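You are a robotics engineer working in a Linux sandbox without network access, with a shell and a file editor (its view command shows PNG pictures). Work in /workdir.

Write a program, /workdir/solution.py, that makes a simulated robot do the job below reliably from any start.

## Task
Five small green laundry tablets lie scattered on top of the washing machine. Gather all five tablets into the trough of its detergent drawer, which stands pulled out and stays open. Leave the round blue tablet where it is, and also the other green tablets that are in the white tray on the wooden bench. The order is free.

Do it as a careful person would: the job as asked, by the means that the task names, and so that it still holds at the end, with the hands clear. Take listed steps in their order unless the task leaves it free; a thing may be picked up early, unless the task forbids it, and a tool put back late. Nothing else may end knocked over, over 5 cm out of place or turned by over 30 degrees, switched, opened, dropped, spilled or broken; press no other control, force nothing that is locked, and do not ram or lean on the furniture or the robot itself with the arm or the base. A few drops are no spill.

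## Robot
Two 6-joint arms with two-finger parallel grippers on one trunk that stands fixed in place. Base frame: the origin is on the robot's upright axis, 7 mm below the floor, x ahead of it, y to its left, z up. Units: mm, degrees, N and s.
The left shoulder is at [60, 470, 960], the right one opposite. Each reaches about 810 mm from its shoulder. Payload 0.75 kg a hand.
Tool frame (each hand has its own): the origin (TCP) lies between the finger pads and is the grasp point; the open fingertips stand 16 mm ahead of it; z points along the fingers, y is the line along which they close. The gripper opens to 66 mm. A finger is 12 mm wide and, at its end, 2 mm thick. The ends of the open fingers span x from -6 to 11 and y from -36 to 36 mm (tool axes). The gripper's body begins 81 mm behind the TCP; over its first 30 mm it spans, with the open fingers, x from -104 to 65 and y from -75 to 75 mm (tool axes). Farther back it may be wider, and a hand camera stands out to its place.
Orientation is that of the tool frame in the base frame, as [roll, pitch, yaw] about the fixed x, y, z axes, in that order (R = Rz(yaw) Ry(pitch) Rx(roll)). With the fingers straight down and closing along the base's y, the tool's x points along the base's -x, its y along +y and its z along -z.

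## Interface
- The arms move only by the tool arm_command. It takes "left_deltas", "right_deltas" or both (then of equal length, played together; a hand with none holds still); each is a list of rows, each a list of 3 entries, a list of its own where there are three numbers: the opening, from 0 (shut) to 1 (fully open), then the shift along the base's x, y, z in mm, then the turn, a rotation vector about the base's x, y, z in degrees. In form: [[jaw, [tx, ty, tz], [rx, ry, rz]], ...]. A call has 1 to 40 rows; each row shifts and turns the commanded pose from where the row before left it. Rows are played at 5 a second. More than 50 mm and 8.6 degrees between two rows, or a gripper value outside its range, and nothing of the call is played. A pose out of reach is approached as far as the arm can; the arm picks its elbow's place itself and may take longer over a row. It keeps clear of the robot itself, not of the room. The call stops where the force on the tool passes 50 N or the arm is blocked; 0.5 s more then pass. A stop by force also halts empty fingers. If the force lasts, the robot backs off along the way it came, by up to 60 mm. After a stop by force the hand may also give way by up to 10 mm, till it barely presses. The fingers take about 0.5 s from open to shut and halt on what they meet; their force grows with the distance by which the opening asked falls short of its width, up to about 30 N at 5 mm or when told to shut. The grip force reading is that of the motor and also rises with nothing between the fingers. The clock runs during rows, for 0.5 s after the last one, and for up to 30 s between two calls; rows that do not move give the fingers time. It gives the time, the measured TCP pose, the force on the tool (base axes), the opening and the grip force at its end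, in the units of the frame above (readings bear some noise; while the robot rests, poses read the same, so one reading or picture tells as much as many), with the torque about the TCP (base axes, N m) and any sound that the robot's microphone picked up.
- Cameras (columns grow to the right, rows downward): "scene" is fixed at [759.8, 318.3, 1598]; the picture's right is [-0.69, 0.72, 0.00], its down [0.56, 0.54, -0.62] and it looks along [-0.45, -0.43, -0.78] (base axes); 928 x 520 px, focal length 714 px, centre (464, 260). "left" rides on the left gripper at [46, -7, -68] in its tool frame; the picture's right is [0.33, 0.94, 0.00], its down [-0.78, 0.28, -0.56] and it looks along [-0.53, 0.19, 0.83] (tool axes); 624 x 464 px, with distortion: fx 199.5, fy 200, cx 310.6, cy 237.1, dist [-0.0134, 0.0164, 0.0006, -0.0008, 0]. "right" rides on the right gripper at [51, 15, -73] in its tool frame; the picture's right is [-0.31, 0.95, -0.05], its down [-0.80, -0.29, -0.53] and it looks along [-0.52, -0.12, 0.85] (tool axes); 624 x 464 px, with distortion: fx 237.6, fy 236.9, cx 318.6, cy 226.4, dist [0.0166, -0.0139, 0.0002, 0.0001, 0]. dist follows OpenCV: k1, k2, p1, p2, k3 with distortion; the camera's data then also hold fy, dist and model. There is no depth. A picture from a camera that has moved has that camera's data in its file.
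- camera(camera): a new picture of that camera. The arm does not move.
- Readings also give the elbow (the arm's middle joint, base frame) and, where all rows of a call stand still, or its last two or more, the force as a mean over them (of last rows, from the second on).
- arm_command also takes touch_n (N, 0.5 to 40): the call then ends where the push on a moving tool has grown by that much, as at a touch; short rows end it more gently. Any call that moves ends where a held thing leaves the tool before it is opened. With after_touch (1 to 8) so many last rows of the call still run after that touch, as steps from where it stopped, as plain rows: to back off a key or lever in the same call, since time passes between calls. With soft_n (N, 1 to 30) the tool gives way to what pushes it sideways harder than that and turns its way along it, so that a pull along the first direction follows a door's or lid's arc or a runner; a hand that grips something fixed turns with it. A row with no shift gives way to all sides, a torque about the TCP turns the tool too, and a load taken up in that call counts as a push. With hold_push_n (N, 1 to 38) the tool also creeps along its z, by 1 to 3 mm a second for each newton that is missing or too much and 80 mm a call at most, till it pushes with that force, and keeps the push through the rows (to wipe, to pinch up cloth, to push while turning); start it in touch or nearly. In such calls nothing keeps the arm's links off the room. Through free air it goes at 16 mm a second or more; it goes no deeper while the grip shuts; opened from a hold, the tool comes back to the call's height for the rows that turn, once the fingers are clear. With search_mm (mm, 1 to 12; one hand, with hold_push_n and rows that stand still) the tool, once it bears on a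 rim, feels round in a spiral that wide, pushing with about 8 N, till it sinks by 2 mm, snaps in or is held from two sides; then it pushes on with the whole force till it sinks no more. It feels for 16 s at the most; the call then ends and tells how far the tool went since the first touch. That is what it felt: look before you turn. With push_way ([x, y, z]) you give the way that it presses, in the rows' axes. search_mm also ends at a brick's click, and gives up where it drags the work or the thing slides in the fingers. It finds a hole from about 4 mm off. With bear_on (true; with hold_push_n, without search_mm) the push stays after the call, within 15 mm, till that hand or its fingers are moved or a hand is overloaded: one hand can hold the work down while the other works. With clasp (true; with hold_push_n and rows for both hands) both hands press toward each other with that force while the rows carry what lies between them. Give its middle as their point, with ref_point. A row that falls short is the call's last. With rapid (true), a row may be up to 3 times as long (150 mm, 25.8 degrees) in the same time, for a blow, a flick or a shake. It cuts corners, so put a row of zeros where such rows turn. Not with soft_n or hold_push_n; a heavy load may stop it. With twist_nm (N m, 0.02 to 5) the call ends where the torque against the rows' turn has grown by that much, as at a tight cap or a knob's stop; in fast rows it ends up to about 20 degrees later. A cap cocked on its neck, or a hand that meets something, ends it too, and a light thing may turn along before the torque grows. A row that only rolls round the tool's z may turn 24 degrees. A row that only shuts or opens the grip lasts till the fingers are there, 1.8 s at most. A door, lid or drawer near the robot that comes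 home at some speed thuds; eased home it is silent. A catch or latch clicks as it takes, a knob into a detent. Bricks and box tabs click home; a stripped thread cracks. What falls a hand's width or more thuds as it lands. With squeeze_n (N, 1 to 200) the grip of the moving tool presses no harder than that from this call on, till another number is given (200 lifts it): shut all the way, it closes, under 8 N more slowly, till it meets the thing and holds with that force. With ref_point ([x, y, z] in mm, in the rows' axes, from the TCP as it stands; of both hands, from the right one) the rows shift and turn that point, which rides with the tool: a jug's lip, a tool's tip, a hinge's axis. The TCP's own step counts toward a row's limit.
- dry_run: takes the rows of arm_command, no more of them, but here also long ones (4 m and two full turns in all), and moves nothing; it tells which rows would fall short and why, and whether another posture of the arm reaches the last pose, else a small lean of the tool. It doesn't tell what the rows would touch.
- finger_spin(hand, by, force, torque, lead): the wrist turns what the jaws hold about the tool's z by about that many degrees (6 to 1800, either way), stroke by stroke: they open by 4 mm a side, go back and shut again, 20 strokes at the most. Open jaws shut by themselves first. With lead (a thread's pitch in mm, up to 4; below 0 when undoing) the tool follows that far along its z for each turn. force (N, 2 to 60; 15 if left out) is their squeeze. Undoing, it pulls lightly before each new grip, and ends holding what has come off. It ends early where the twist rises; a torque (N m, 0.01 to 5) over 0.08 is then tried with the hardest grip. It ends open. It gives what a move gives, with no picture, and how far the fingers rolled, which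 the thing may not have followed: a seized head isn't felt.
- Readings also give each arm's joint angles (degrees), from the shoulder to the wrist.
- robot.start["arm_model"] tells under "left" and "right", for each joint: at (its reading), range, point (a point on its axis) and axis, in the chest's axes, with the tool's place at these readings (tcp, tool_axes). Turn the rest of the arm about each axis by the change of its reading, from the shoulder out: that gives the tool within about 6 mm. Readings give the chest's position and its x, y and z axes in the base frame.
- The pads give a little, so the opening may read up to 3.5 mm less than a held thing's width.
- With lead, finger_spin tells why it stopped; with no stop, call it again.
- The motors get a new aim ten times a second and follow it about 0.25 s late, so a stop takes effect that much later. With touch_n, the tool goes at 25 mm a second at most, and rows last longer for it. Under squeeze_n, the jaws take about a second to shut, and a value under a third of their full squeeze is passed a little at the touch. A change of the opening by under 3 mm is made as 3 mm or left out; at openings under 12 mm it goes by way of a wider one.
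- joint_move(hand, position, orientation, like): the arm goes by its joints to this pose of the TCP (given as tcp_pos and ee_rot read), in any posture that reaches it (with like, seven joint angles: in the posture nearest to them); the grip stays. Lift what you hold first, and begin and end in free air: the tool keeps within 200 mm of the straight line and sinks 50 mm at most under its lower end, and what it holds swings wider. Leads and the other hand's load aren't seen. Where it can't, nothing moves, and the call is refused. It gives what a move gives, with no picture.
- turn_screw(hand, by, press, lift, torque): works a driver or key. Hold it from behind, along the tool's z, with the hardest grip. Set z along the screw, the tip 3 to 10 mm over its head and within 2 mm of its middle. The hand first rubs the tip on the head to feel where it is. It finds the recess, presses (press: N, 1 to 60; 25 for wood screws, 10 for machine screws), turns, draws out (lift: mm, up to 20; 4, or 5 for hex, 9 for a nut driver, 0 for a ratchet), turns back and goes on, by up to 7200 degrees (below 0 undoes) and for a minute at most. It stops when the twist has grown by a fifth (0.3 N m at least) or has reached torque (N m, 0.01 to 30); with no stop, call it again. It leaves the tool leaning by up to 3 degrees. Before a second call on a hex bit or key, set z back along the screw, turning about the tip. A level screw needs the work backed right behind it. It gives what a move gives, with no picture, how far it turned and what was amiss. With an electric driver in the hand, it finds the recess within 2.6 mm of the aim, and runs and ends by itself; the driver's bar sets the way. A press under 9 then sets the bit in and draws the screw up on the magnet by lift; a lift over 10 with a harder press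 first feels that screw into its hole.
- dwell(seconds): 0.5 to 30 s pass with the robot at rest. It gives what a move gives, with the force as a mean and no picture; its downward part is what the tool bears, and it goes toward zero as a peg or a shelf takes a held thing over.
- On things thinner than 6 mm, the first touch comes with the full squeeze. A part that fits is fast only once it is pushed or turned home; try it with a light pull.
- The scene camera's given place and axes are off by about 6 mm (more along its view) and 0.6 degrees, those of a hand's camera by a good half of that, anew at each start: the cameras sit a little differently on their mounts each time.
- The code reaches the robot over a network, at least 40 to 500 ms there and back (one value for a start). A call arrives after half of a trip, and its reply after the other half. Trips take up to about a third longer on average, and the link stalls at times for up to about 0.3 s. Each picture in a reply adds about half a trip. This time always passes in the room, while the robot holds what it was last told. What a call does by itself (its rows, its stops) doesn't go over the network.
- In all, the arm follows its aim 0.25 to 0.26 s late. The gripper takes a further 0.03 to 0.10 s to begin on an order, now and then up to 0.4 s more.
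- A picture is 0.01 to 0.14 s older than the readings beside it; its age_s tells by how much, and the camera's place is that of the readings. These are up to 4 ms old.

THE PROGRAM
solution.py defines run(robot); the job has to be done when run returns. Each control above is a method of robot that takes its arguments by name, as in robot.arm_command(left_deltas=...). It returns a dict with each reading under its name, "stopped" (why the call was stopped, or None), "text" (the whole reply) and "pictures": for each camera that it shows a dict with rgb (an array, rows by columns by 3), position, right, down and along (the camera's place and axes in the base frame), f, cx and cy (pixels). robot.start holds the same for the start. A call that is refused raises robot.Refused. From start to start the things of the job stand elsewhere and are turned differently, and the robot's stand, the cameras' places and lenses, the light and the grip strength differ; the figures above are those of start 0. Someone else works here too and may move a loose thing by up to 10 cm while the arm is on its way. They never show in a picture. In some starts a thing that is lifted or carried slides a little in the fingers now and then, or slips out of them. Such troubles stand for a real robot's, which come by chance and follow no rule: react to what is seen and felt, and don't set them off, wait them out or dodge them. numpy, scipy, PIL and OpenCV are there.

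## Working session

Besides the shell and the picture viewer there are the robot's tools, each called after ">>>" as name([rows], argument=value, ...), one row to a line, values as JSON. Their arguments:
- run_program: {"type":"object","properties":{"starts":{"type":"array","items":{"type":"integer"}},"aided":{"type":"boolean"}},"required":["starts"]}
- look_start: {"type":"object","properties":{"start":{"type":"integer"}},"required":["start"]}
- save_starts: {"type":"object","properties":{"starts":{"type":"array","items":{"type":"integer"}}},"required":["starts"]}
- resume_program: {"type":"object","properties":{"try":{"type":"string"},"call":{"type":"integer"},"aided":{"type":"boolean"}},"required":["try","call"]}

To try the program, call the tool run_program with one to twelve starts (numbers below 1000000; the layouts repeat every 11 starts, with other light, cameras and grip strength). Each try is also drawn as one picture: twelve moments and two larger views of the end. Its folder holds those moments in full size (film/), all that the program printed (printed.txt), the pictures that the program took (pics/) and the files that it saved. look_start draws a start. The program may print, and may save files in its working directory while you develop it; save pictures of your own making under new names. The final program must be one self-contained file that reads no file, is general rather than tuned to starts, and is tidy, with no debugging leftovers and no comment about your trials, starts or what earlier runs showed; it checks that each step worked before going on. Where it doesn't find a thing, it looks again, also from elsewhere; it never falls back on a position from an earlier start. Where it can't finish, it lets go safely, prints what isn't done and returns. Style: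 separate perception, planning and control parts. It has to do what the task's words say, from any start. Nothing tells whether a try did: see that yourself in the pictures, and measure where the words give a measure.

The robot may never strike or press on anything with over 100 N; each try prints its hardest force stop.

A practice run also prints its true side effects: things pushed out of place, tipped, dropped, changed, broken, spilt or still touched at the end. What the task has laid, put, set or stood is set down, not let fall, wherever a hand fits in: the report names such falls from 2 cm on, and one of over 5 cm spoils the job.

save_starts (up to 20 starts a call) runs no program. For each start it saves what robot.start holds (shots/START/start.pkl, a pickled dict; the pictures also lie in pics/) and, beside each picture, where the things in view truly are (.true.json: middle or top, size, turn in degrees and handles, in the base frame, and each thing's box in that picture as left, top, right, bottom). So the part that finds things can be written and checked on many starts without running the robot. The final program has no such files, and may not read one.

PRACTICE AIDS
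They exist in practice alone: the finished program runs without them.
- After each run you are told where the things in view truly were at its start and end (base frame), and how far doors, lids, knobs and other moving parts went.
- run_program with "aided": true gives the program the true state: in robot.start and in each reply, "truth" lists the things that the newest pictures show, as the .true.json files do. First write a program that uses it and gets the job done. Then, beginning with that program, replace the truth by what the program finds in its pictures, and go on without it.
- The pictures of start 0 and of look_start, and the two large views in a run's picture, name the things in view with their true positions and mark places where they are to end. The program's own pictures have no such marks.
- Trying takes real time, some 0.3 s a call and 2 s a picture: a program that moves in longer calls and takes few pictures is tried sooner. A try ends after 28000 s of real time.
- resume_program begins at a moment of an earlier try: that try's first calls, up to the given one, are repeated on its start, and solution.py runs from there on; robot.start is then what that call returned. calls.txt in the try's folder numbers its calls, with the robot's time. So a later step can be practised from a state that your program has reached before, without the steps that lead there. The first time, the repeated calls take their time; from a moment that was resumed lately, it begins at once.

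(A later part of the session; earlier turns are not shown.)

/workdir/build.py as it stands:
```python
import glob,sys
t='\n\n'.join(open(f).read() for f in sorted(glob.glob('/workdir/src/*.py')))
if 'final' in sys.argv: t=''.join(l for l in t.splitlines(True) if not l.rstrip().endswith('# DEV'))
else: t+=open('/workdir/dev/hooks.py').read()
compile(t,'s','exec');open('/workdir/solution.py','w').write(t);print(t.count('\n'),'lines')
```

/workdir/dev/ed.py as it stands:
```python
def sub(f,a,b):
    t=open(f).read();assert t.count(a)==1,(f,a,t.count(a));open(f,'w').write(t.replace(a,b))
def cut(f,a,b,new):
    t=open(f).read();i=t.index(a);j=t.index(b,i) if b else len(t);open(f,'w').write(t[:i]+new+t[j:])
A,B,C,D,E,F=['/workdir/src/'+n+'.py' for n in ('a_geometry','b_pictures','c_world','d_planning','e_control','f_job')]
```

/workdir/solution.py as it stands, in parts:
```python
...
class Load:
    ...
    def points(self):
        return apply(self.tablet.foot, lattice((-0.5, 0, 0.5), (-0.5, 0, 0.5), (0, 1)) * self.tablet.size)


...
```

>>> run_program(starts=[400,401,402,403,404,405,406,407,408,409,410])

```text
start 400: the program ran to its end; ended at 482 s after 188 calls; force stops 0; side effects: none; picture: runs/021_start400/film.png
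truly, at the start (base frame, mm): laundry tablet middle [565.0, 64.0, 876.0], turned -158.0 degrees; inside of the detergent drawer top [341.0, 160.0, 769.0], turned -92.0 degrees; laundry tablet middle [610.0, -60.0, 876.0], turned 151.0 degrees; laundry tablet middle [608.0, -174.0, 876.0], turned -35.0 degrees; laundry tablet middle [608.0, -119.0, 876.0], turned 16.0 degrees; laundry tablet middle [497.0, -78.0, 876.0], turned -127.0 degrees; detergent drawer middle [336.0, 161.0, 797.0], slid to 187.0 (shut 0.0, open 200.0); washing machine programme dial middle [401.0, -25.0, 808.0], turned to 0.0 degrees (shut 0.0, open 250.0); cistern tablet middle [631.0, 33.0, 876.0], turned -92.0 degrees; washing machine start button middle [398.0, -299.0, 795.0], slid to -0.0 (shut 0.0, open 3.0); laundry tablet middle [445.0, -450.0, 918.0], turned -92.0 degrees; laundry tablet middle [495.0, -452.0, 918.0], turned -65.0 degrees; sponge middle [338.0, -521.0, 921.0]; laundry tablet middle [443.0, -495.0, 918.0], turned -83.0 degrees; pod tray middle [468.0, -496.0, 923.0], turned -92.0 degrees; laundry tablet middle [493.0, -497.0, 918.0], turned -56.0 degrees
truly, at the end (base frame, mm): laundry tablet middle [301.0, 168.0, 777.0], turned 87.0 degrees; inside of the detergent drawer top [341.0, 160.0, 769.0], turned -92.0 degrees; laundry tablet middle [383.0, 181.0, 777.0], turned 178.0 degrees; laundry tablet middle [340.0, 162.0, 777.0], turned -3.0 degrees; laundry tablet middle [338.0, 124.0, 777.0], turned 87.0 degrees; laundry tablet middle [345.0, 205.0, 777.0], turned 0.0 degrees; sponge middle [338.0, -521.0, 921.0]; laundry tablet middle [445.0, -450.0, 918.0], turned -92.0 degrees; laundry tablet middle [443.0, -495.0, 918.0], turned -83.0 degrees; laundry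 tablet middle [441.0, -540.0, 918.0], turned -74.0 degrees; pod tray middle [468.0, -496.0, 923.0], turned -92.0 degrees; laundry tablet middle [495.0, -452.0, 918.0], turned -65.0 degrees; laundry tablet middle [493.0, -497.0, 918.0], turned -56.0 degrees; laundry tablet middle [491.0, -542.0, 918.0], turned -47.0 degrees; nail brush middle [314.0, -675.0, 922.0], turned -39.0 degrees; dryer water tank middle [410.0, -513.0, 810.0], turned -92.0 degrees
truly, parts that move: detergent drawer slides from 0 (shut) to 200 (open) mm: 187 at the start, 187 to 187 on the way, 187 at the end; washing machine programme dial turns from 0 (shut) to 250 (open) degrees: 0 at the start, 0 to 0 on the way, 0 at the end; washing machine start button slides from 0 (shut) to 3 (open) mm: -0 at the start, -0 to -0 on the way, -0 at the end
78 BADLOOK right a0.50 z2.0 o186 n2 D(-139,5) D(-96,45) T(179,-209) T(182,-267) T(184,-322) B(196,-120)
Done: all five tablets lie in the detergent drawer.
188 END F32 real 835

start 401: the program ran to its end; ended at 453 s after 176 calls; force stops 0; side effects: none; picture: runs/021_start401/film.png
truly, at the start (base frame, mm): laundry tablet middle [568.0, 142.0, 877.0], turned 170.0 degrees; inside of the detergent drawer top [350.0, 128.0, 770.0], turned -90.0 degrees; laundry tablet middle [553.0, -52.0, 877.0], turned 32.0 degrees; laundry tablet middle [505.0, -120.0, 877.0], turned -149.0 degrees; laundry tablet middle [463.0, -210.0, 877.0], turned -169.0 degrees; laundry tablet middle [595.0, -182.0, 877.0], turned 103.0 degrees; washing machine programme dial middle [390.0, -54.0, 809.0], turned to 0.0 degrees (shut 0.0, open 250.0); washing machine start button middle [397.0, -329.0, 796.0], slid to -0.0 (shut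 0.0, open 3.0); cistern tablet middle [616.0, -43.0, 877.0], turned -90.0 degrees; detergent drawer middle [346.0, 128.0, 798.0], slid to 159.3 (shut 0.0, open 200.0); pod tray middle [473.0, -523.0, 924.0], turned -90.0 degrees; sponge middle [350.0, -558.0, 922.0]
truly, at the end (base frame, mm): laundry tablet middle [304.0, 107.0, 778.0], turned 0.0 degrees; inside of the detergent drawer top [350.0, 128.0, 770.0], turned -90.0 degrees; laundry tablet middle [335.0, 151.0, 778.0], turned 180.0 degrees; laundry tablet middle [382.0, 165.0, 778.0], turned 4.0 degrees; laundry tablet middle [351.0, 106.0, 778.0], turned -120.0 degrees; laundry tablet middle [391.0, 106.0, 785.0], turned 176.0 degrees; sponge middle [350.0, -558.0, 922.0]; laundry tablet middle [449.0, -478.0, 919.0], turned -90.0 degrees; laundry tablet middle [448.0, -523.0, 919.0], turned -81.0 degrees; pod tray middle [473.0, -523.0, 924.0], turned -90.0 degrees; laundry tablet middle [499.0, -478.0, 919.0], turned -63.0 degrees; laundry tablet middle [498.0, -523.0, 919.0], turned -54.0 degrees; laundry tablet middle [498.0, -568.0, 919.0], turned -45.0 degrees; nail brush middle [350.0, -694.0, 923.0], turned 5.0 degrees; washing machine start button middle [397.0, -329.0, 796.0], slid to -0.0 (shut 0.0, open 3.0); dryer water tank middle [416.0, -543.0, 811.0], turned -90.0 degrees
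truly, parts that move: washing machine programme dial turns from 0 (shut) to 250 (open) degrees: 0 at the start, 0 to 0 on the way, 0 at the end; washing machine start button slides from 0 (shut) to 3 (open) mm: -0 at the start, -0 to -0 on the way, -0 at the end; detergent drawer slides from 0 (shut) to 200 (open) mm: 159.3 at the start, 159.3 to 159.3 on the way, 159.3 at the end; washing machine door turns from 0 (shut) to 130 (open) degrees: 0 at the start, 0 to 0 on the way, 0 at the end
Done: all five tablets lie in the detergent drawer.
176 END F34 real 791

start 402: the program ran to its end; ended at 303 s after 93 calls; force stops 0; side effects: none; picture: runs/021_start402/film.png
truly, at the start (base frame, mm): laundry tablet middle [630.0, -421.0, 862.0], turned 90.0 degrees; inside of the detergent drawer top [370.0, -267.0, 755.0], turned -128.0 degrees; laundry tablet middle [484.0, -447.0, 862.0], turned -121.0 degrees; laundry tablet middle [403.0, -608.0, 862.0], turned 46.0 degrees; laundry tablet middle [351.0, -669.0, 862.0], turned -130.0 degrees; laundry tablet middle [484.0, -637.0, 862.0], turned 120.0 degrees; washing machine programme dial middle [317.0, -458.0, 795.0], turned to 0.0 degrees (shut 0.0, open 250.0); detergent drawer middle [367.0, -264.0, 784.0], slid to 195.1 (shut 0.0, open 200.0); cistern tablet middle [550.0, -529.0, 863.0], turned -128.0 degrees; washing machine start button middle [154.0, -678.0, 782.0], slid to -0.0 (shut 0.0, open 3.0)
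truly, at the end (base frame, mm): laundry tablet middle [398.0, -301.0, 763.0], turned 82.0 degrees; inside of the detergent drawer top [370.0, -267.0, 755.0], turned -128.0 degrees; laundry tablet middle [359.0, -317.0, 763.0], turned -128.0 degrees; laundry tablet middle [414.0, -247.0, 763.0], turned 52.0 degrees; laundry tablet middle [361.0, -231.0, 763.0], turned -38.0 degrees; laundry tablet middle [327.0, -263.0, 763.0], turned -38.0 degrees; washing machine programme dial middle [317.0, -458.0, 795.0], turned to 0.0 degrees (shut 0.0, open 250.0); cistern tablet middle [550.0, -529.0, 863.0], turned -128.0 degrees; detergent drawer middle [367.0, -264.0, 784.0], slid to 195.1 (shut 0.0, open 200.0); washing machine start button middle [154.0, -678.0, 782.0], slid to -0.0 (shut 0.0, open 3.0)
truly, parts that move: washing machine programme dial turns from 0 (shut) to 250 (open) degrees: 0 at the start, 0 to 0 on the way, 0 at the end; detergent drawer slides from 0 (shut) to 200 (open) mm: 195.1 at the start, 195.1 to 195.1 on the way, 195.1 at the end; washing machine start button slides from 0 (shut) to 3 (open) mm: -0 at the start, -0 to -0 on the way, -0 at the end; washing machine door turns from 0 (shut) to 130 (open) degrees: 0 at the start, 0 to 0 on the way, 0 at the end
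Done: all five tablets lie in the detergent drawer.
93 END F33 real 583

start 403: the program ran to its end; ended at 319 s after 92 calls; force stops 0; side effects: none; picture: runs/021_start403/film.png
truly, at the start (base frame, mm): laundry tablet middle [518.0, 39.0, 879.0], turned 124.0 degrees; inside of the detergent drawer top [319.0, -45.0, 772.0], turned -86.0 degrees; laundry tablet middle [554.0, -56.0, 879.0], turned -136.0 degrees; laundry tablet middle [566.0, -281.0, 879.0], turned -34.0 degrees; laundry tablet middle [594.0, -352.0, 879.0], turned -67.0 degrees; laundry tablet middle [641.0, -243.0, 879.0], turned 122.0 degrees; washing machine programme dial middle [372.0, -224.0, 811.0], turned to 0.0 degrees (shut 0.0, open 250.0); washing machine start button middle [398.0, -497.0, 798.0], slid to -0.0 (shut 0.0, open 3.0); cistern tablet middle [593.0, -127.0, 879.0], turned -86.0 degrees; laundry tablet middle [460.0, -642.0, 921.0], turned -86.0 degrees; basin pop-up stopper middle [705.0, 606.0, 776.0], slid to 10.0 (shut 0.0, open 10.0); detergent drawer middle [315.0, -45.0, 800.0], slid to 160.5 (shut 0.0, open 200.0); laundry tablet middle [463.0, -687.0, 921.0], turned -77.0 degrees; pod tray middle [488.0, -686.0, 926.0], turned -86.0 degrees; laundry tablet middle [513.0, -684.0, 921.0], turned -50.0 degrees
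truly, at the end (base frame, mm): laundry tablet middle [277.0, -82.0, 780.0], turned -84.0 degrees; inside of the detergent drawer top [319.0, -45.0, 772.0], turned -86.0 degrees; laundry tablet middle [274.0, -34.0, 780.0], turned 3.0 degrees; laundry tablet middle [314.0, -68.0, 780.0], turned 3.0 degrees; laundry tablet middle [318.0, -23.0, 780.0], turned 4.0 degrees; laundry tablet middle [352.0, -67.0, 780.0], turned 93.0 degrees; washing machine start button middle [398.0, -497.0, 798.0], slid to -0.0 (shut 0.0, open 3.0); sponge middle [340.0, -732.0, 925.0]; washing machine programme dial middle [372.0, -224.0, 811.0], turned to 0.0 degrees (shut 0.0, open 250.0); pod tray middle [488.0, -686.0, 926.0], turned -86.0 degrees; laundry tablet middle [513.0, -684.0, 921.0], turned -50.0 degrees; cistern tablet middle [632.0, -586.0, 917.0], turned -86.0 degrees; laundry tablet middle [516.0, -729.0, 921.0], turned -41.0 degrees; dryer water tank middle [432.0, -709.0, 813.0], turned -86.0 degrees
truly, parts that move: washing machine programme dial turns from 0 (shut) to 250 (open) degrees: 0 at the start, 0 to 0 on the way, 0 at the end; washing machine start button slides from 0 (shut) to 3 (open) mm: -0 at the start, -0 to -0 on the way, -0 at the end; basin pop-up stopper slides from 0 (shut) to 10 (open) mm: 10 at the start, 10 to 10 on the way, 10 at the end; detergent drawer slides from 0 (shut) to 200 (open) mm: 160.5 at the start, 160.5 to 160.5 on the way, 160.5 at the end; washing machine door turns from 0 (shut) to 130 (open) degrees: 0 at the start, 0 to 0 on the way, 0 at the end
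Done: all five tablets lie in the detergent drawer.
92 END F33 real 620

start 404: the program ran to its end; ended at 456 s after 155 calls; force stops 0; side effects: none; picture: runs/021_start404/film.png
truly, at the start (base frame, mm): laundry tablet middle [462.0, 104.0, 870.0], turned -36.0 degrees; inside of the detergent drawer top [340.0, 111.0, 763.0], turned -84.0 degrees; laundry tablet middle [563.0, 84.0, 870.0], turned -54.0 degrees; laundry tablet middle [597.0, -193.0, 870.0], turned -14.0 degrees; laundry tablet middle [636.0, -88.0, 870.0], turned 165.0 degrees; laundry tablet middle [655.0, -169.0, 870.0], turned -6.0 degrees; detergent drawer middle [335.0, 111.0, 791.0], slid to 171.5 (shut 0.0, open 200.0); washing machine programme dial middle [412.0, -64.0, 802.0], turned to 0.0 degrees (shut 0.0, open 250.0); cistern tablet middle [627.0, 57.0, 870.0], turned -84.0 degrees; washing machine start button middle [451.0, -335.0, 789.0], slid to -0.0 (shut 0.0, open 3.0)
truly, at the end (base frame, mm): laundry tablet middle [342.0, 66.0, 771.0], turned -83.0 degrees; inside of the detergent drawer top [340.0, 111.0, 763.0], turned -84.0 degrees; laundry tablet middle [296.0, 83.0, 771.0], turned -173.0 degrees; laundry tablet middle [306.0, 131.0, 771.0], turned 6.0 degrees; laundry tablet middle [350.0, 134.0, 771.0], turned -174.0 degrees; laundry tablet middle [376.0, 92.0, 771.0], turned -173.0 degrees; sponge middle [406.0, -552.0, 916.0]; laundry tablet middle [520.0, -478.0, 912.0], turned -84.0 degrees; laundry tablet middle [525.0, -523.0, 912.0], turned -75.0 degrees; pod tray middle [550.0, -520.0, 917.0], turned -84.0 degrees; laundry tablet middle [530.0, -567.0, 912.0], turned -66.0 degrees; laundry tablet middle [570.0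, -472.0, 912.0], turned -57.0 degrees; laundry tablet middle [575.0, -517.0, 912.0], turned -48.0 degrees; nail brush middle [484.0, -671.0, 916.0], turned -24.0 degrees; washing machine start button middle [451.0, -335.0, 789.0], slid to -0.0 (shut 0.0, open 3.0); laundry tablet middle [579.0, -562.0, 912.0], turned -39.0 degrees
truly, parts that move: detergent drawer slides from 0 (shut) to 200 (open) mm: 171.5 at the start, 171.5 to 171.5 on the way, 171.5 at the end; washing machine programme dial turns from 0 (shut) to 250 (open) degrees: 0 at the start, 0 to 0 on the way, 0 at the end; washing machine start button slides from 0 (shut) to 3 (open) mm: -0 at the start, -0 to -0 on the way, -0 at the end
Done: all five tablets lie in the detergent drawer.
155 END F35 real 793

start 405: the program ran to its end; ended at 464 s after 156 calls; force stops 0; side effects: none; picture: runs/021_start405/film.png
truly, at the start (base frame, mm): laundry tablet middle [587.0, 47.0, 874.0], turned 54.0 degrees; inside of the detergent drawer top [331.0, 53.0, 767.0], turned -91.0 degrees; laundry tablet middle [476.0, 29.0, 874.0], turned 56.0 degrees; laundry tablet middle [493.0, -204.0, 874.0], turned -24.0 degrees; laundry tablet middle [599.0, -254.0, 874.0], turned 5.0 degrees; laundry tablet middle [700.0, -123.0, 874.0], turned 86.0 degrees; washing machine programme dial middle [384.0, -130.0, 807.0], turned to 0.0 degrees (shut 0.0, open 250.0); washing machine start button middle [389.0, -404.0, 794.0], slid to -0.0 (shut 0.0, open 3.0); cistern tablet middle [612.0, -49.0, 875.0], turned -91.0 degrees; sponge middle [319.0, -541.0, 920.0]; detergent drawer middle [327.0, 54.0, 796.0], slid to 173.4 (shut 0.0, open 200.0); laundry tablet middle [440.0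, -553.0, 916.0], turned -91.0 degrees; laundry tablet middle [439.0, -598.0, 916.0], turned -82.0 degrees; pod tray middle [464.0, -599.0, 921.0], turned -91.0 degrees; laundry tablet middle [489.0, -599.0, 916.0], turned -55.0 degrees
truly, at the end (base frame, mm): laundry tablet middle [307.0, 80.0, 775.0], turned 3.0 degrees; inside of the detergent drawer top [331.0, 53.0, 767.0], turned -91.0 degrees; laundry tablet middle [286.0, 32.0, 775.0], turned -91.0 degrees; laundry tablet middle [324.0, 31.0, 775.0], turned 83.0 degrees; laundry tablet middle [362.0, 32.0, 775.0], turned 179.0 degrees; laundry tablet middle [363.0, 77.0, 775.0], turned 85.0 degrees; sponge middle [319.0, -541.0, 920.0]; laundry tablet middle [440.0, -553.0, 916.0], turned -91.0 degrees; laundry tablet middle [490.0, -554.0, 916.0], turned -64.0 degrees; pod tray middle [464.0, -599.0, 921.0], turned -91.0 degrees; washing machine start button middle [389.0, -404.0, 794.0], slid to -0.0 (shut 0.0, open 3.0); laundry tablet middle [489.0, -644.0, 916.0], turned -46.0 degrees; dryer water tank middle [407.0, -618.0, 809.0], turned -91.0 degrees; cistern tablet middle [615.0, -511.0, 913.0], turned -91.0 degrees; nail brush middle [339.0, -792.0, 921.0], turned -3.0 degrees; washing machine programme dial middle [384.0, -130.0, 807.0], turned to 0.0 degrees (shut 0.0, open 250.0)
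truly, parts that move: washing machine programme dial turns from 0 (shut) to 250 (open) degrees: 0 at the start, 0 to 0 on the way, 0 at the end; washing machine start button slides from 0 (shut) to 3 (open) mm: -0 at the start, -0 to -0 on the way, -0 at the end; detergent drawer slides from 0 (shut) to 200 (open) mm: 173.4 at the start, 173.4 to 173.4 on the way, 173.4 at the end; washing machine door turns from 0 (shut) to 130 (open) degrees: 0 at the start, 0 to 0 on the way, 0 at the end
Done: all five tablets lie in the detergent drawer.
156 END F35 real 775

start 406: the program ran to its end; ended at 431 s after 152 calls; force stops 0; side effects: none; picture: runs/021_start406/film.png
truly, at the start (base frame, mm): laundry tablet middle [512.0, 48.0, 871.0], turned -27.0 degrees; inside of the detergent drawer top [334.0, 199.0, 764.0], turned -85.0 degrees; laundry tablet middle [564.0, 207.0, 871.0], turned -18.0 degrees; laundry tablet middle [509.0, -97.0, 871.0], turned 78.0 degrees; laundry tablet middle [590.0, -82.0, 871.0], turned -39.0 degrees; laundry tablet middle [624.0, 43.0, 871.0], turned -147.0 degrees; detergent drawer middle [330.0, 199.0, 792.0], slid to 182.1 (shut 0.0, open 200.0); washing machine programme dial middle [414.0, 24.0, 804.0], turned to 0.0 degrees (shut 0.0, open 250.0); washing machine start button middle [449.0, -248.0, 790.0], slid to -0.0 (shut 0.0, open 3.0); cistern tablet middle [633.0, 117.0, 871.0], turned -85.0 degrees; laundry tablet middle [515.0, -392.0, 913.0], turned -85.0 degrees; sponge middle [391.0, -463.0, 917.0]; laundry tablet middle [565.0, -387.0, 913.0], turned -58.0 degrees; laundry tablet middle [519.0, -436.0, 913.0], turned -76.0 degrees; pod tray middle [544.0, -434.0, 918.0],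 turned -85.0 degrees; laundry tablet middle [569.0, -432.0, 913.0], turned -49.0 degrees
truly, at the end (base frame, mm): laundry tablet middle [291.0, 171.0, 772.0], turned -175.0 degrees; inside of the detergent drawer top [334.0, 199.0, 764.0], turned -85.0 degrees; laundry tablet middle [339.0, 152.0, 772.0], turned -85.0 degrees; laundry tablet middle [330.0, 228.0, 772.0], turned 5.0 degrees; laundry tablet middle [376.0, 224.0, 772.0], turned 5.0 degrees; laundry tablet middle [381.0, 180.0, 772.0], turned 5.0 degrees; sponge middle [391.0, -463.0, 917.0]; laundry tablet middle [515.0, -392.0, 913.0], turned -85.0 degrees; laundry tablet middle [519.0, -436.0, 913.0], turned -76.0 degrees; laundry tablet middle [524.0, -481.0, 913.0], turned -67.0 degrees; nail brush middle [441.0, -613.0, 917.0], turned 39.0 degrees; pod tray middle [544.0, -434.0, 918.0], turned -85.0 degrees; laundry tablet middle [565.0, -387.0, 913.0], turned -58.0 degrees; laundry tablet middle [569.0, -432.0, 913.0], turned -49.0 degrees; laundry tablet middle [573.0, -477.0, 913.0], turned -40.0 degrees; dryer water tank middle [489.0, -459.0, 805.0], turned -85.0 degrees
truly, parts that move: detergent drawer slides from 0 (shut) to 200 (open) mm: 182.1 at the start, 182.1 to 183 on the way, 183 at the end; washing machine programme dial turns from 0 (shut) to 250 (open) degrees: 0 at the start, 0 to 0 on the way, 0 at the end; washing machine start button slides from 0 (shut) to 3 (open) mm: -0 at the start, -0 to -0 on the way, -0 at the end; washing machine door turns from 0 (shut) to 130 (open) degrees: 0 at the start, 0 to 0 on the way, 0 at the end
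Done: all five tablets lie in the detergent drawer.
152 END F36 real 778

start 407: the program ran to its end; ended at 405 s after 143 calls; force stops 0; side effects: none; picture: runs/021_start407/film.png
truly, at the start (base frame, mm): laundry tablet middle [485.0, 171.0, 877.0], turned 57.0 degrees; inside of the detergent drawer top [319.0, 103.0, 770.0], turned -83.0 degrees; laundry tablet middle [553.0, 75.0, 877.0], turned 39.0 degrees; laundry tablet middle [541.0, -18.0, 877.0], turned 46.0 degrees; laundry tablet middle [507.0, -163.0, 877.0], turned 132.0 degrees; laundry tablet middle [646.0, -106.0, 877.0], turned -40.0 degrees; detergent drawer middle [315.0, 103.0, 799.0], slid to 178.1 (shut 0.0, open 200.0); washing machine programme dial middle [399.0, -71.0, 810.0], turned to 0.0 degrees (shut 0.0, open 250.0); washing machine start button middle [439.0, -343.0, 797.0], slid to -0.0 (shut 0.0, open 3.0); cistern tablet middle [614.0, 44.0, 878.0], turned -83.0 degrees; sponge middle [388.0, -504.0, 923.0]; laundry tablet middle [558.0, -479.0, 919.0], turned -56.0 degrees; pod tray middle [539.0, -526.0, 924.0], turned -83.0 degrees
truly, at the end (base frame, mm): laundry tablet middle [324.0, 58.0, 778.0], turned 97.0 degrees; inside of the detergent drawer top [319.0, 103.0, 770.0], turned -83.0 degrees; laundry tablet middle [276.0, 82.0, 778.0], turned -83.0 degrees; laundry tablet middle [316.0, 127.0, 778.0], turned 6.0 degrees; laundry tablet middle [358.0, 86.0, 778.0], turned 7.0 degrees; laundry tablet middle [363.0, 129.0, 778.0], turned 7.0 degrees; sponge middle [388.0, -504.0, 923.0]; laundry tablet middle [509.0, -485.0, 919.0], turned -83.0 degrees; laundry tablet middle [514.0, -529.0, 919.0], turned -74.0 degrees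; pod tray middle [539.0, -526.0, 924.0], turned -83.0 degrees; laundry tablet middle [558.0, -479.0, 919.0], turned -56.0 degrees; laundry tablet middle [519.0, -574.0, 919.0], turned -65.0 degrees; laundry tablet middle [563.0, -524.0, 919.0], turned -47.0 degrees; nail brush middle [456.0, -680.0, 924.0], turned -39.0 degrees; washing machine start button middle [439.0, -343.0, 797.0], slid to -0.0 (shut 0.0, open 3.0); laundry tablet middle [569.0, -568.0, 919.0], turned -38.0 degrees
truly, parts that move: detergent drawer slides from 0 (shut) to 200 (open) mm: 178.1 at the start, 178 to 178.1 on the way, 178 at the end; washing machine programme dial turns from 0 (shut) to 250 (open) degrees: 0 at the start, 0 to 0 on the way, 0 at the end; washing machine start button slides from 0 (shut) to 3 (open) mm: -0 at the start, -0 to -0 on the way, -0 at the end; washing machine door turns from 0 (shut) to 130 (open) degrees: 0 at the start, 0 to 0 on the way, 0 at the end
Done: all five tablets lie in the detergent drawer.
143 END F35 real 728

start 408: the program ran to its end; ended at 486 s after 159 calls; force stops 0; side effects: none; picture: runs/021_start408/film.png
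truly, at the start (base frame, mm): laundry tablet middle [485.0, 150.0, 877.0], turned -45.0 degrees; inside of the detergent drawer top [328.0, 94.0, 770.0], turned -95.0 degrees; laundry tablet middle [529.0, 51.0, 877.0], turned -58.0 degrees; laundry tablet middle [493.0, -59.0, 877.0], turned 171.0 degrees; laundry tablet middle [506.0, -197.0, 877.0], turned -82.0 degrees; laundry tablet middle [614.0, -133.0, 877.0], turned 54.0 degrees; washing machine programme dial middle [388.0, -94.0, 809.0], turned to 0.0 degrees (shut 0.0, open 250.0); detergent drawer middle [324.0, 95.0, 798.0], slid to 195.7 (shut 0.0, open 200.0); washing machine start button middle [371.0, -368.0, 796.0], slid to -0.0 (shut 0.0, open 3.0)
truly, at the end (base frame, mm): laundry tablet middle [325.0, 51.0, 778.0], turned -95.0 degrees; inside of the detergent drawer top [328.0, 94.0, 770.0], turned -95.0 degrees; laundry tablet middle [285.0, 73.0, 778.0], turned 174.0 degrees; laundry tablet middle [372.0, 68.0, 778.0], turned -5.0 degrees; laundry tablet middle [332.0, 119.0, 778.0], turned -95.0 degrees; laundry tablet middle [375.0, 114.0, 778.0], turned 175.0 degrees; sponge middle [280.0, -549.0, 923.0]; laundry tablet middle [409.0, -521.0, 919.0], turned -95.0 degrees; laundry tablet middle [405.0, -566.0, 919.0], turned -86.0 degrees; laundry tablet middle [459.0, -526.0, 919.0], turned -68.0 degrees; pod tray middle [430.0, -568.0, 924.0], turned -95.0 degrees; laundry tablet middle [401.0, -611.0, 919.0], turned -77.0 degrees; laundry tablet middle [455.0, -571.0, 919.0], turned -59.0 degrees; laundry tablet middle [451.0, -616.0, 919.0], turned -50.0 degrees; washing machine start button middle [371.0, -368.0, 796.0], slid to -0.0 (shut 0.0, open 3.0); nail brush middle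 [302.0, -715.0, 923.0], turned -22.0 degrees
truly, parts that move: washing machine programme dial turns from 0 (shut) to 250 (open) degrees: 0 at the start, 0 to 0 on the way, 0 at the end; detergent drawer slides from 0 (shut) to 200 (open) mm: 195.7 at the start, 195.7 to 195.7 on the way, 195.7 at the end; washing machine start button slides from 0 (shut) to 3 (open) mm: -0 at the start, -0 to -0 on the way, -0 at the end; washing machine door turns from 0 (shut) to 130 (open) degrees: 0 at the start, 0 to 0 on the way, 0 at the end
Done: all five tablets lie in the detergent drawer.
159 END F36 real 812

start 409: the program ran to its end; ended at 474 s after 178 calls; force stops 0; side effects: none; picture: runs/021_start409/film.png
truly, at the start (base frame, mm): laundry tablet middle [481.0, 144.0, 871.0], turned -71.0 degrees; inside of the detergent drawer top [346.0, 118.0, 764.0], turned -89.0 degrees; laundry tablet middle [571.0, -74.0, 871.0], turned 10.0 degrees; laundry tablet middle [642.0, -73.0, 871.0], turned -54.0 degrees; laundry tablet middle [523.0, -20.0, 871.0], turned 91.0 degrees; laundry tablet middle [633.0, -139.0, 871.0], turned 76.0 degrees; washing machine programme dial middle [363.0, -63.0, 803.0], turned to 0.0 degrees (shut 0.0, open 250.0); detergent drawer middle [342.0, 119.0, 792.0], slid to 133.9 (shut 0.0, open 200.0); washing machine start button middle [374.0, -337.0, 790.0], slid to -0.0 (shut 0.0, open 3.0); laundry tablet middle [428.0, -486.0, 913.0], turned -89.0 degrees; laundry tablet middle [478.0, -485.0, 913.0], turned -62.0 degrees; cistern tablet middle [631.0, 87.0, 871.0], turned -89.0 degrees; laundry tablet middle [429.0, -531.0, 913.0], turned -80.0 degrees; pod tray middle [454.0, -531.0,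 918.0], turned -89.0 degrees
truly, at the end (base frame, mm): laundry tablet middle [313.0, 95.0, 772.0], turned -179.0 degrees; inside of the detergent drawer top [346.0, 118.0, 764.0], turned -89.0 degrees; laundry tablet middle [352.0, 83.0, 772.0], turned -174.0 degrees; laundry tablet middle [353.0, 128.0, 772.0], turned 1.0 degrees; laundry tablet middle [309.0, 141.0, 772.0], turned 1.0 degrees; laundry tablet middle [346.0, 164.0, 772.0], turned -180.0 degrees; sponge middle [313.0, -566.0, 916.0]; laundry tablet middle [428.0, -486.0, 913.0], turned -89.0 degrees; laundry tablet middle [429.0, -531.0, 913.0], turned -80.0 degrees; laundry tablet middle [478.0, -485.0, 913.0], turned -62.0 degrees; pod tray middle [454.0, -531.0, 918.0], turned -89.0 degrees; laundry tablet middle [429.0, -576.0, 913.0], turned -71.0 degrees; laundry tablet middle [479.0, -530.0, 913.0], turned -53.0 degrees; laundry tablet middle [479.0, -575.0, 913.0], turned -44.0 degrees; nail brush middle [331.0, -674.0, 917.0], turned -15.0 degrees; washing machine start button middle [374.0, -337.0, 790.0], slid to -0.0 (shut 0.0, open 3.0)
truly, parts that move: washing machine programme dial turns from 0 (shut) to 250 (open) degrees: 0 at the start, 0 to 0 on the way, 0 at the end; detergent drawer slides from 0 (shut) to 200 (open) mm: 133.9 at the start, 133.9 to 133.9 on the way, 133.9 at the end; washing machine start button slides from 0 (shut) to 3 (open) mm: -0 at the start, -0 to -0 on the way, -0 at the end; washing machine drum turns from 0 (shut) to 360 (open) degrees: 0 at the start, 0 to 0 on the way, 0 at the end; washing machine door turns from 0 (shut) to 130 (open) degrees: 0 at the start, 0 to 0 on the way, 0 at the end
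Done: all five tablets lie in the detergent drawer.
178 END F34 real 825

start 410: the program ran to its end; ended at 381 s after 138 calls; force stops 0; side effects: none; picture: runs/021_start410/film.png
truly, at the start (base frame, mm): laundry tablet middle [536.0, 92.0, 868.0], turned 81.0 degrees; inside of the detergent drawer top [349.0, 144.0, 761.0], turned -88.0 degrees; laundry tablet middle [539.0, 33.0, 868.0], turned 4.0 degrees; laundry tablet middle [563.0, -25.0, 868.0], turned 67.0 degrees; laundry tablet middle [589.0, -159.0, 868.0], turned -19.0 degrees; laundry tablet middle [523.0, 160.0, 868.0], turned -165.0 degrees; washing machine programme dial middle [432.0, -35.0, 800.0], turned to 0.0 degrees (shut 0.0, open 250.0); detergent drawer middle [345.0, 144.0, 789.0], slid to 194.0 (shut 0.0, open 200.0); washing machine start button middle [453.0, -308.0, 787.0], slid to -0.0 (shut 0.0, open 3.0); sponge middle [391.0, -497.0, 913.0]
truly, at the end (base frame, mm): laundry tablet middle [304.0, 121.0, 769.0], turned -88.0 degrees; inside of the detergent drawer top [349.0, 144.0, 761.0], turned -88.0 degrees; laundry tablet middle [327.0, 166.0, 769.0], turned -177.0 degrees; laundry tablet middle [388.0, 125.0, 769.0], turned 93.0 degrees; laundry tablet middle [384.0, 170.0, 769.0], turned 3.0 degrees; laundry tablet middle [351.0, 101.0, 769.0], turned 93.0 degrees; sponge middle [391.0, -497.0, 913.0]; laundry tablet middle [512.0, -455.0, 910.0], turned -88.0 degrees; laundry tablet middle [514.0, -500.0, 910.0], turned -79.0 degrees; laundry tablet middle [516.0, -545.0, 910.0], turned -70.0 degrees; pod tray middle [539.0, -499.0, 915.0], turned -88.0 degrees; nail brush middle [404.0, -667.0, 914.0], turned -19.0 degrees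; laundry tablet middle [562.0, -453.0, 910.0], turned -61.0 degrees; laundry tablet middle [564.0, -498.0, 910.0], turned -52.0 degrees; laundry tablet middle [566.0, -542.0, 910.0], turned -43.0 degrees; dryer water tank middle [483.0, -521.0, 802.0], turned -88.0 degrees
truly, parts that move: washing machine programme dial turns from 0 (shut) to 250 (open) degrees: 0 at the start, 0 to 0 on the way, 0 at the end; detergent drawer slides from 0 (shut) to 200 (open) mm: 194 at the start, 194 to 194 on the way, 194 at the end; washing machine start button slides from 0 (shut) to 3 (open) mm: -0 at the start, -0 to -0 on the way, -0 at the end; tumble dryer programme dial turns from 0 (shut) to 240 (open) degrees: 0 at the start, 0 to 0 on the way, 0 at the end; washing machine door turns from 0 (shut) to 130 (open) degrees: 0 at the start, 0 to 0 on the way, 0 at the end; soap dispenser battery cover turns from 0 (shut) to 115 (open) degrees: -0 at the start, -0 to -0 on the way, -0 at the end
Done: all five tablets lie in the detergent drawer.
138 END F39 real 691
```

```bash
cd /workdir && tail -32 runs/021_start401/log.txt | sed -E 's/ B\([^)]*\)//' | cut -c1-170; ls runs/021_start401/o*.jpg | tail -8
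```

```text
148 look right a0.77 z0.4 o160 n4 D(-117,-21) D(-86,23) D(-71,-23) D(-41,37) T(176,-308)
148   at (176,-309,20.4 a13 t15 r-0) foot [5 1 19.8]
149   width 35.4
150    miss right [0.2 -0.2 1.4] [1 0 -3 -2 3 2] [-0.5 -1 -1 0.6 1 -1]
151   slid [-2.4 0 -0.7] [-0 -0.8 0]
151 down right (42,-52,22.2 a60 t35 r0)
152    miss right [-0.2 -0.2 -0.1] [0 -0 1 -2 0 -0] [-0 1 1 1 -1 -1]
153    miss right [0.5 -1.1 -1.2] [0 1 0 -5 2 4] [-0.2 1 1 1 -1 -1]
153   at (42,-53,20.8 a60 t35 r-0)
155    miss right [-0.9 1 3.1] [0 -4 4 4 -4 -2] [0 -1 -1 -1 1 1]
157 look right a0.68 z0.4 o160 n4 D(-117,-21) D(-86,23) D(-71,-23) D(-41,37) T(43,-53)
158 look scene a0.71 z0.3 o160 n4 D(-117,-21) D(-86,23) D(-71,-22) D(-41,37) T(43,-53)
159    miss right [0.3 0.4 -0.7] [2 1 1 -1 -1 0] [-1 -1 -1 1 1 -1]
161    miss left [-0.6 0.3 -0.6] [0 -1 3 -1 -1 1] [1 1 -1 1 1 -1]
162 look left a0.70 z0.6 o160 n4 D(-117,-21) D(-86,23) D(-71,-22) D(-41,37) T(43,-52)
162 grasp left (45,-54,20.0 a-30 t0 r0) m 8.8 w 28.0
163    miss left [-0.2 -0.3 -0.4] [0 -1 3 -0 -3 1] [-0.1 1 1 0.4 -1 -1]
164    miss left [0 -0.7 1.3] [0 -1 -0 1 -1 -0] [-0.2 1 1 0.1 -1 -0.3]
165 look left a0.62 z0.5 o160 n4 D(-117,-21) D(-86,23) D(-71,-22) D(-41,37) T(43,-52)
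165   at (45,-54,21.3 a-30 t0 r-0) foot [3.2 0.4 21.3]
166   width 27.3
167    miss left [-0.3 0.1 0.6] [1 -1 1 -1 -0 1] [-0.1 0.2 -1 0.2 1 -0.1]
168   slid [-0.9 0 -1.3] [-0 -0.3 0]
168 down left (-33,-22,-75.8 a0 t10 r0)
169    miss left [-1.4 0.6 -0.7] [2 -0 2 -2 0 1] [-0 1 1 -1 -1 1]
170    miss left [1.6 -1.5 3.2] [1 -2 -4 -3 3 -2] [-0.5 1 1 -1 -1 1]
170   at (-31,-24,-72.7 a-0 t10 r-0)
172    miss left [0.2 1 0.3] [0 -1 1 -3 1 4] [0 -1 -1 1 1 -1]
174 look left a0.72 z0.9 o160 n4 D(-117,-21) D(-86,23) D(-70,-23) D(-40,37) D(-26,-25)
175 look scene a0.81 z0.3 o160 n5 D(-117,-21) D(-86,23) D(-70,-23) D(-40,37) D(-26,-25)
176    miss left [-1 -0.1 -0.3] [-1 -2 2 2 -1 -4] [-1 -1 -1 1 1 -1]
176 END F34 real 791
runs/021_start401/o145.jpg
runs/021_start401/o148.jpg
runs/021_start401/o157.jpg
runs/021_start401/o158.jpg
runs/021_start401/o162.jpg
runs/021_start401/o165.jpg
runs/021_start401/o174.jpg
runs/021_start401/o175.jpg
```

```bash
cd /workdir && python -c "
import cv2,glob,numpy as np
F=sorted(glob.glob('runs/021_start401/pics/*.png'))[-2:];print(F)
a=cv2.imread(F[0])[:260,150:500];b=cv2.imread(F[1]);print(b.shape)
a=cv2.resize(a,None,fx=2,fy=2,interpolation=cv2.INTER_CUBIC)
cv2.imwrite('/tmp/p.png',np.hstack([a,b]))"
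```

```text
['runs/021_start401/pics/202_left.png', 'runs/021_start401/pics/203_scene.png']
(520, 928, 3)
```

View /tmp/p.png

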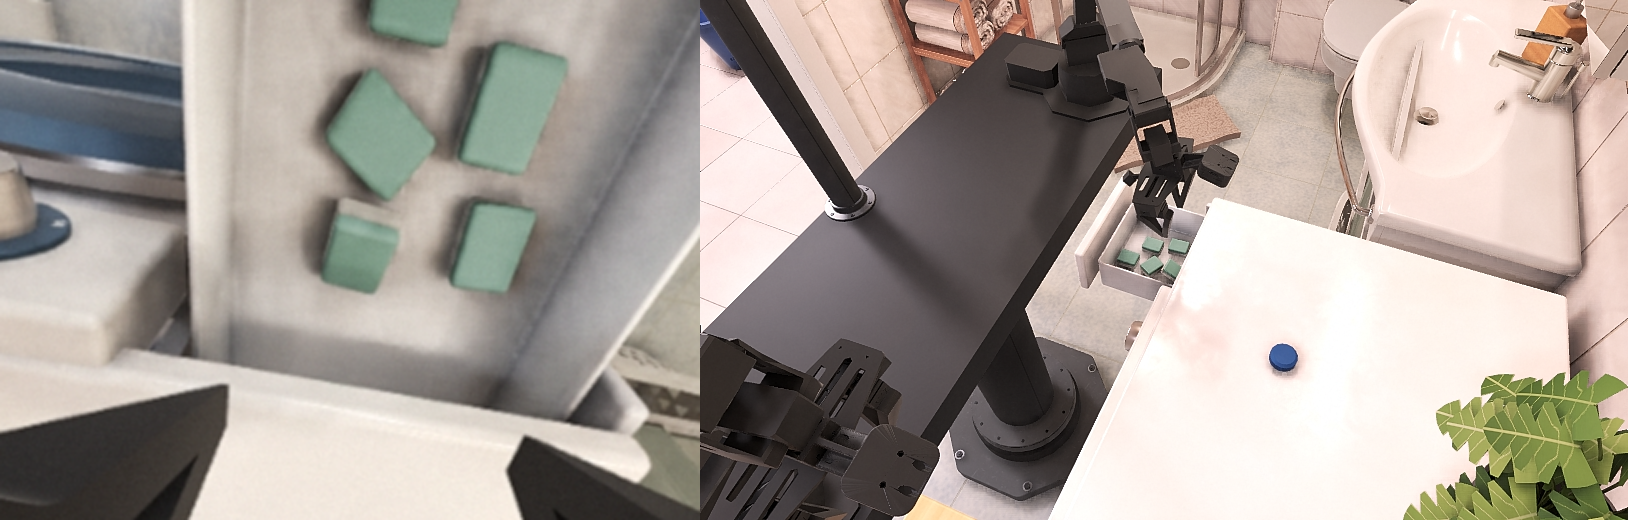

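```bash
cd /workdir && python build.py final && python - <<'EOF'
import ast,re,collections
t=open('/workdir/solution.py').read();tree=ast.parse(t)
print('long',[i+1 for i,l in enumerate(t.splitlines()) if len(l)>120])
words=collections.Counter(re.findall(r'[A-Za-z_]\w*',t))
defs=[n.name for n in ast.walk(tree) if isinstance(n,(ast.FunctionDef,ast.ClassDef))]+[x.id for n in ast.walk(tree) if isinstance(n,ast.Assign) for tg in n.targets for x in ast.walk(tg) if isinstance(x,ast.Name)]+[x.attr for x in ast.walk(tree) if isinstance(x,ast.Attribute) and isinstance(x.ctx,ast.Store)]
print('once',sorted({d for d in defs if words[d]<2}))
for f in ast.walk(tree):
    if isinstance(f,ast.FunctionDef):
        st={x.id for x in ast.walk(f) if isinstance(x,ast.Name) and isinstance(x.ctx,ast.Store)}|{a.arg for a in f.args.args};ld={x.id for x in ast.walk(f) if isinstance(x,ast.Name) and isinstance(x.ctx,ast.Load)}
        if st-ld-{'_','self'}: print(f.name,st-ld-{'_','self'})
import builtins
top={n.name for n in tree.body if isinstance(n,(ast.FunctionDef,ast.ClassDef))}|{x.id for x in ast.walk(tree) if isinstance(x,ast.Name) and isinstance(x.ctx,ast.Store)}|{a.arg for a in ast.walk(tree) if isinstance(a,ast.arg)}|{(a.asname or a.name) for n in tree.body if isinstance(n,(ast.Import,ast.ImportFrom)) for a in n.names}|set(defs)
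print('undefined',{x.id for x in ast.walk(tree) if isinstance(x,ast.Name)}-top-set(dir(builtins)))
EOF
grep -nE "DEV|[^._]log\(|show\(|open\(|pickle|truth|imwrite|sleep|print\(" solution.py; grep -nE "#" solution.py | cut -c1-150; cp solution.py dev/final_b.py
```

```text
1632 lines
long []
once ['__getitem__']
undefined set()
1599:                print("A step didn't work:", miss)
1613:                print("The hand didn't get clear:", miss)
1632:    print(job.report())
14:# ======================================================================================
15:# Shapes and geometry
16:# ======================================================================================
21:GREEN_LAYER = 8.0           # the upper part of a tablet is green, the rest white
25:TOP_HEIGHT = 864.0          # the machine's nominal height; the true one is measured
27:FASCIA = 18.5               # the control panel and the drawer's front stand out this far
33:TIP = 16.0                  # the fingertips stand this far ahead of the TCP
141:    blur: float = 0.0       # how far off its place may be
252:# ======================================================================================
253:# Perception: what single pictures show
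254:# ======================================================================================
390:    # From the front, the first edge is a mere fold between white faces, so it gets fewer points.
426:    # Glare washes the colour cast out, so the brightest parts get a white of their own.
443:        # Tablets turn olive only in the trough's warm shade; over the top, olive is a leaf.
686:# ======================================================================================
687:# Perception: one estimate of the machine, the cameras and the tablets from all pictures
688:# ======================================================================================
802:        if thing.face == WHITE_SIDE_UP:     # too little of its green shows for that
878:        # The points of one rounded edge err together, the more so the nearer it is.
910:    # Of one arm: joint offsets, their yield under load, a shift and turn of its base, and of its hand.
921:        self.counted = 0        # the most tablets that one picture has shown in the drawer
1015:# ======================================================================================
1016:# Planning: hand poses in the machine's frame
1017:# ======================================================================================
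1019:TIP_HEIGHT = 4.0            # of the fingertips over the surface while they grip
1020:RELEASE_GAP = 9.0           # how much the fingers open to let go
1021:AMPLE = 9.0                 # more clearance than this isn't worth anything
1023:SPOT_PITCHES = (45.0, 37.5)  # ample and tight room for one tablet and the fingers beside it
1024:REAR_CORNER = np.array([[(330, TOP_RIGHT - 100, 0), (TOP_DEPTH, -240, 500)]], float)     # a plant stands here
1070:    # Tablets that are in the trough already may be passed more closely.
1155:    # The floor is full: lay the tablet on the others.
1203:# ======================================================================================
1204:# Control
1205:# ======================================================================================
1217:    # A joint rests behind its command: by its sag, and by its play against the way it last went.
1218:    SAG = np.array([0.0, 0.2, 0.08, 1.5, 0.5, 0.0])              # degrees per N m
1219:    PLAY = np.array([0.15, 0.56, 0.42, 0.15, 0.2, 0.2])          # degrees
1220:    PLAY_GROWTH = np.array([0.0, 0.087, 0.0, 0.0, 0.0, 0.0])     # degrees per N m
1226:        self.trim = np.zeros((2, 6))    # what the lag lately differed by, going down and going up
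1324:# ======================================================================================
1325:# The job
1326:# ======================================================================================
1328:HOVER = 45.0                # the hand looks at a tablet from this far over its grasp
1329:CARRY = 36.0                # a carried tablet is this far over the top
1330:TRAVEL = 65.0               # an empty hand is at least this far over the top
1331:GATE = 35.0                 # the way between the top and the drawer turns this far behind the top's edge
1332:STEEPEST_FOR_DRAWER = 35    # a tablet taken at more of a slant is first moved nearer
1343:        self.active = None      # the one arm that is away from its rest
1346:        self.failures = []      # places where an attempt has failed
1347:        self.delivered = 0      # tablets that were felt between the fingers till they lay in the trough
1349:    # ---------------------------------------------------------------- moving
1379:    # ---------------------------------------------------------------- looking
1460:    # ---------------------------------------------------------------- handling
1491:        # The closing fingers centre the tablet and turn it square.
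1526:        # The way leads over the top and then along the drawer, never over the floor.
1576:    # ---------------------------------------------------------------- the whole
```

```bash
cd /workdir/dev && python - <<'EOF'
from ed import *
sub(B,"# From the front, the first edge is a mere fold between white faces, so it gets fewer points.","# From the front, the top's front edge (line 0) is a mere fold between white faces, so it gets fewer points.")
EOF
cd .. && python build.py final && awk 'length>120' solution.py && cp solution.py dev/final_b.py && md5sum solution.py
```

```text
1632 lines
a46a25d8ab1fb809bbddfcf084572e02  solution.py
```

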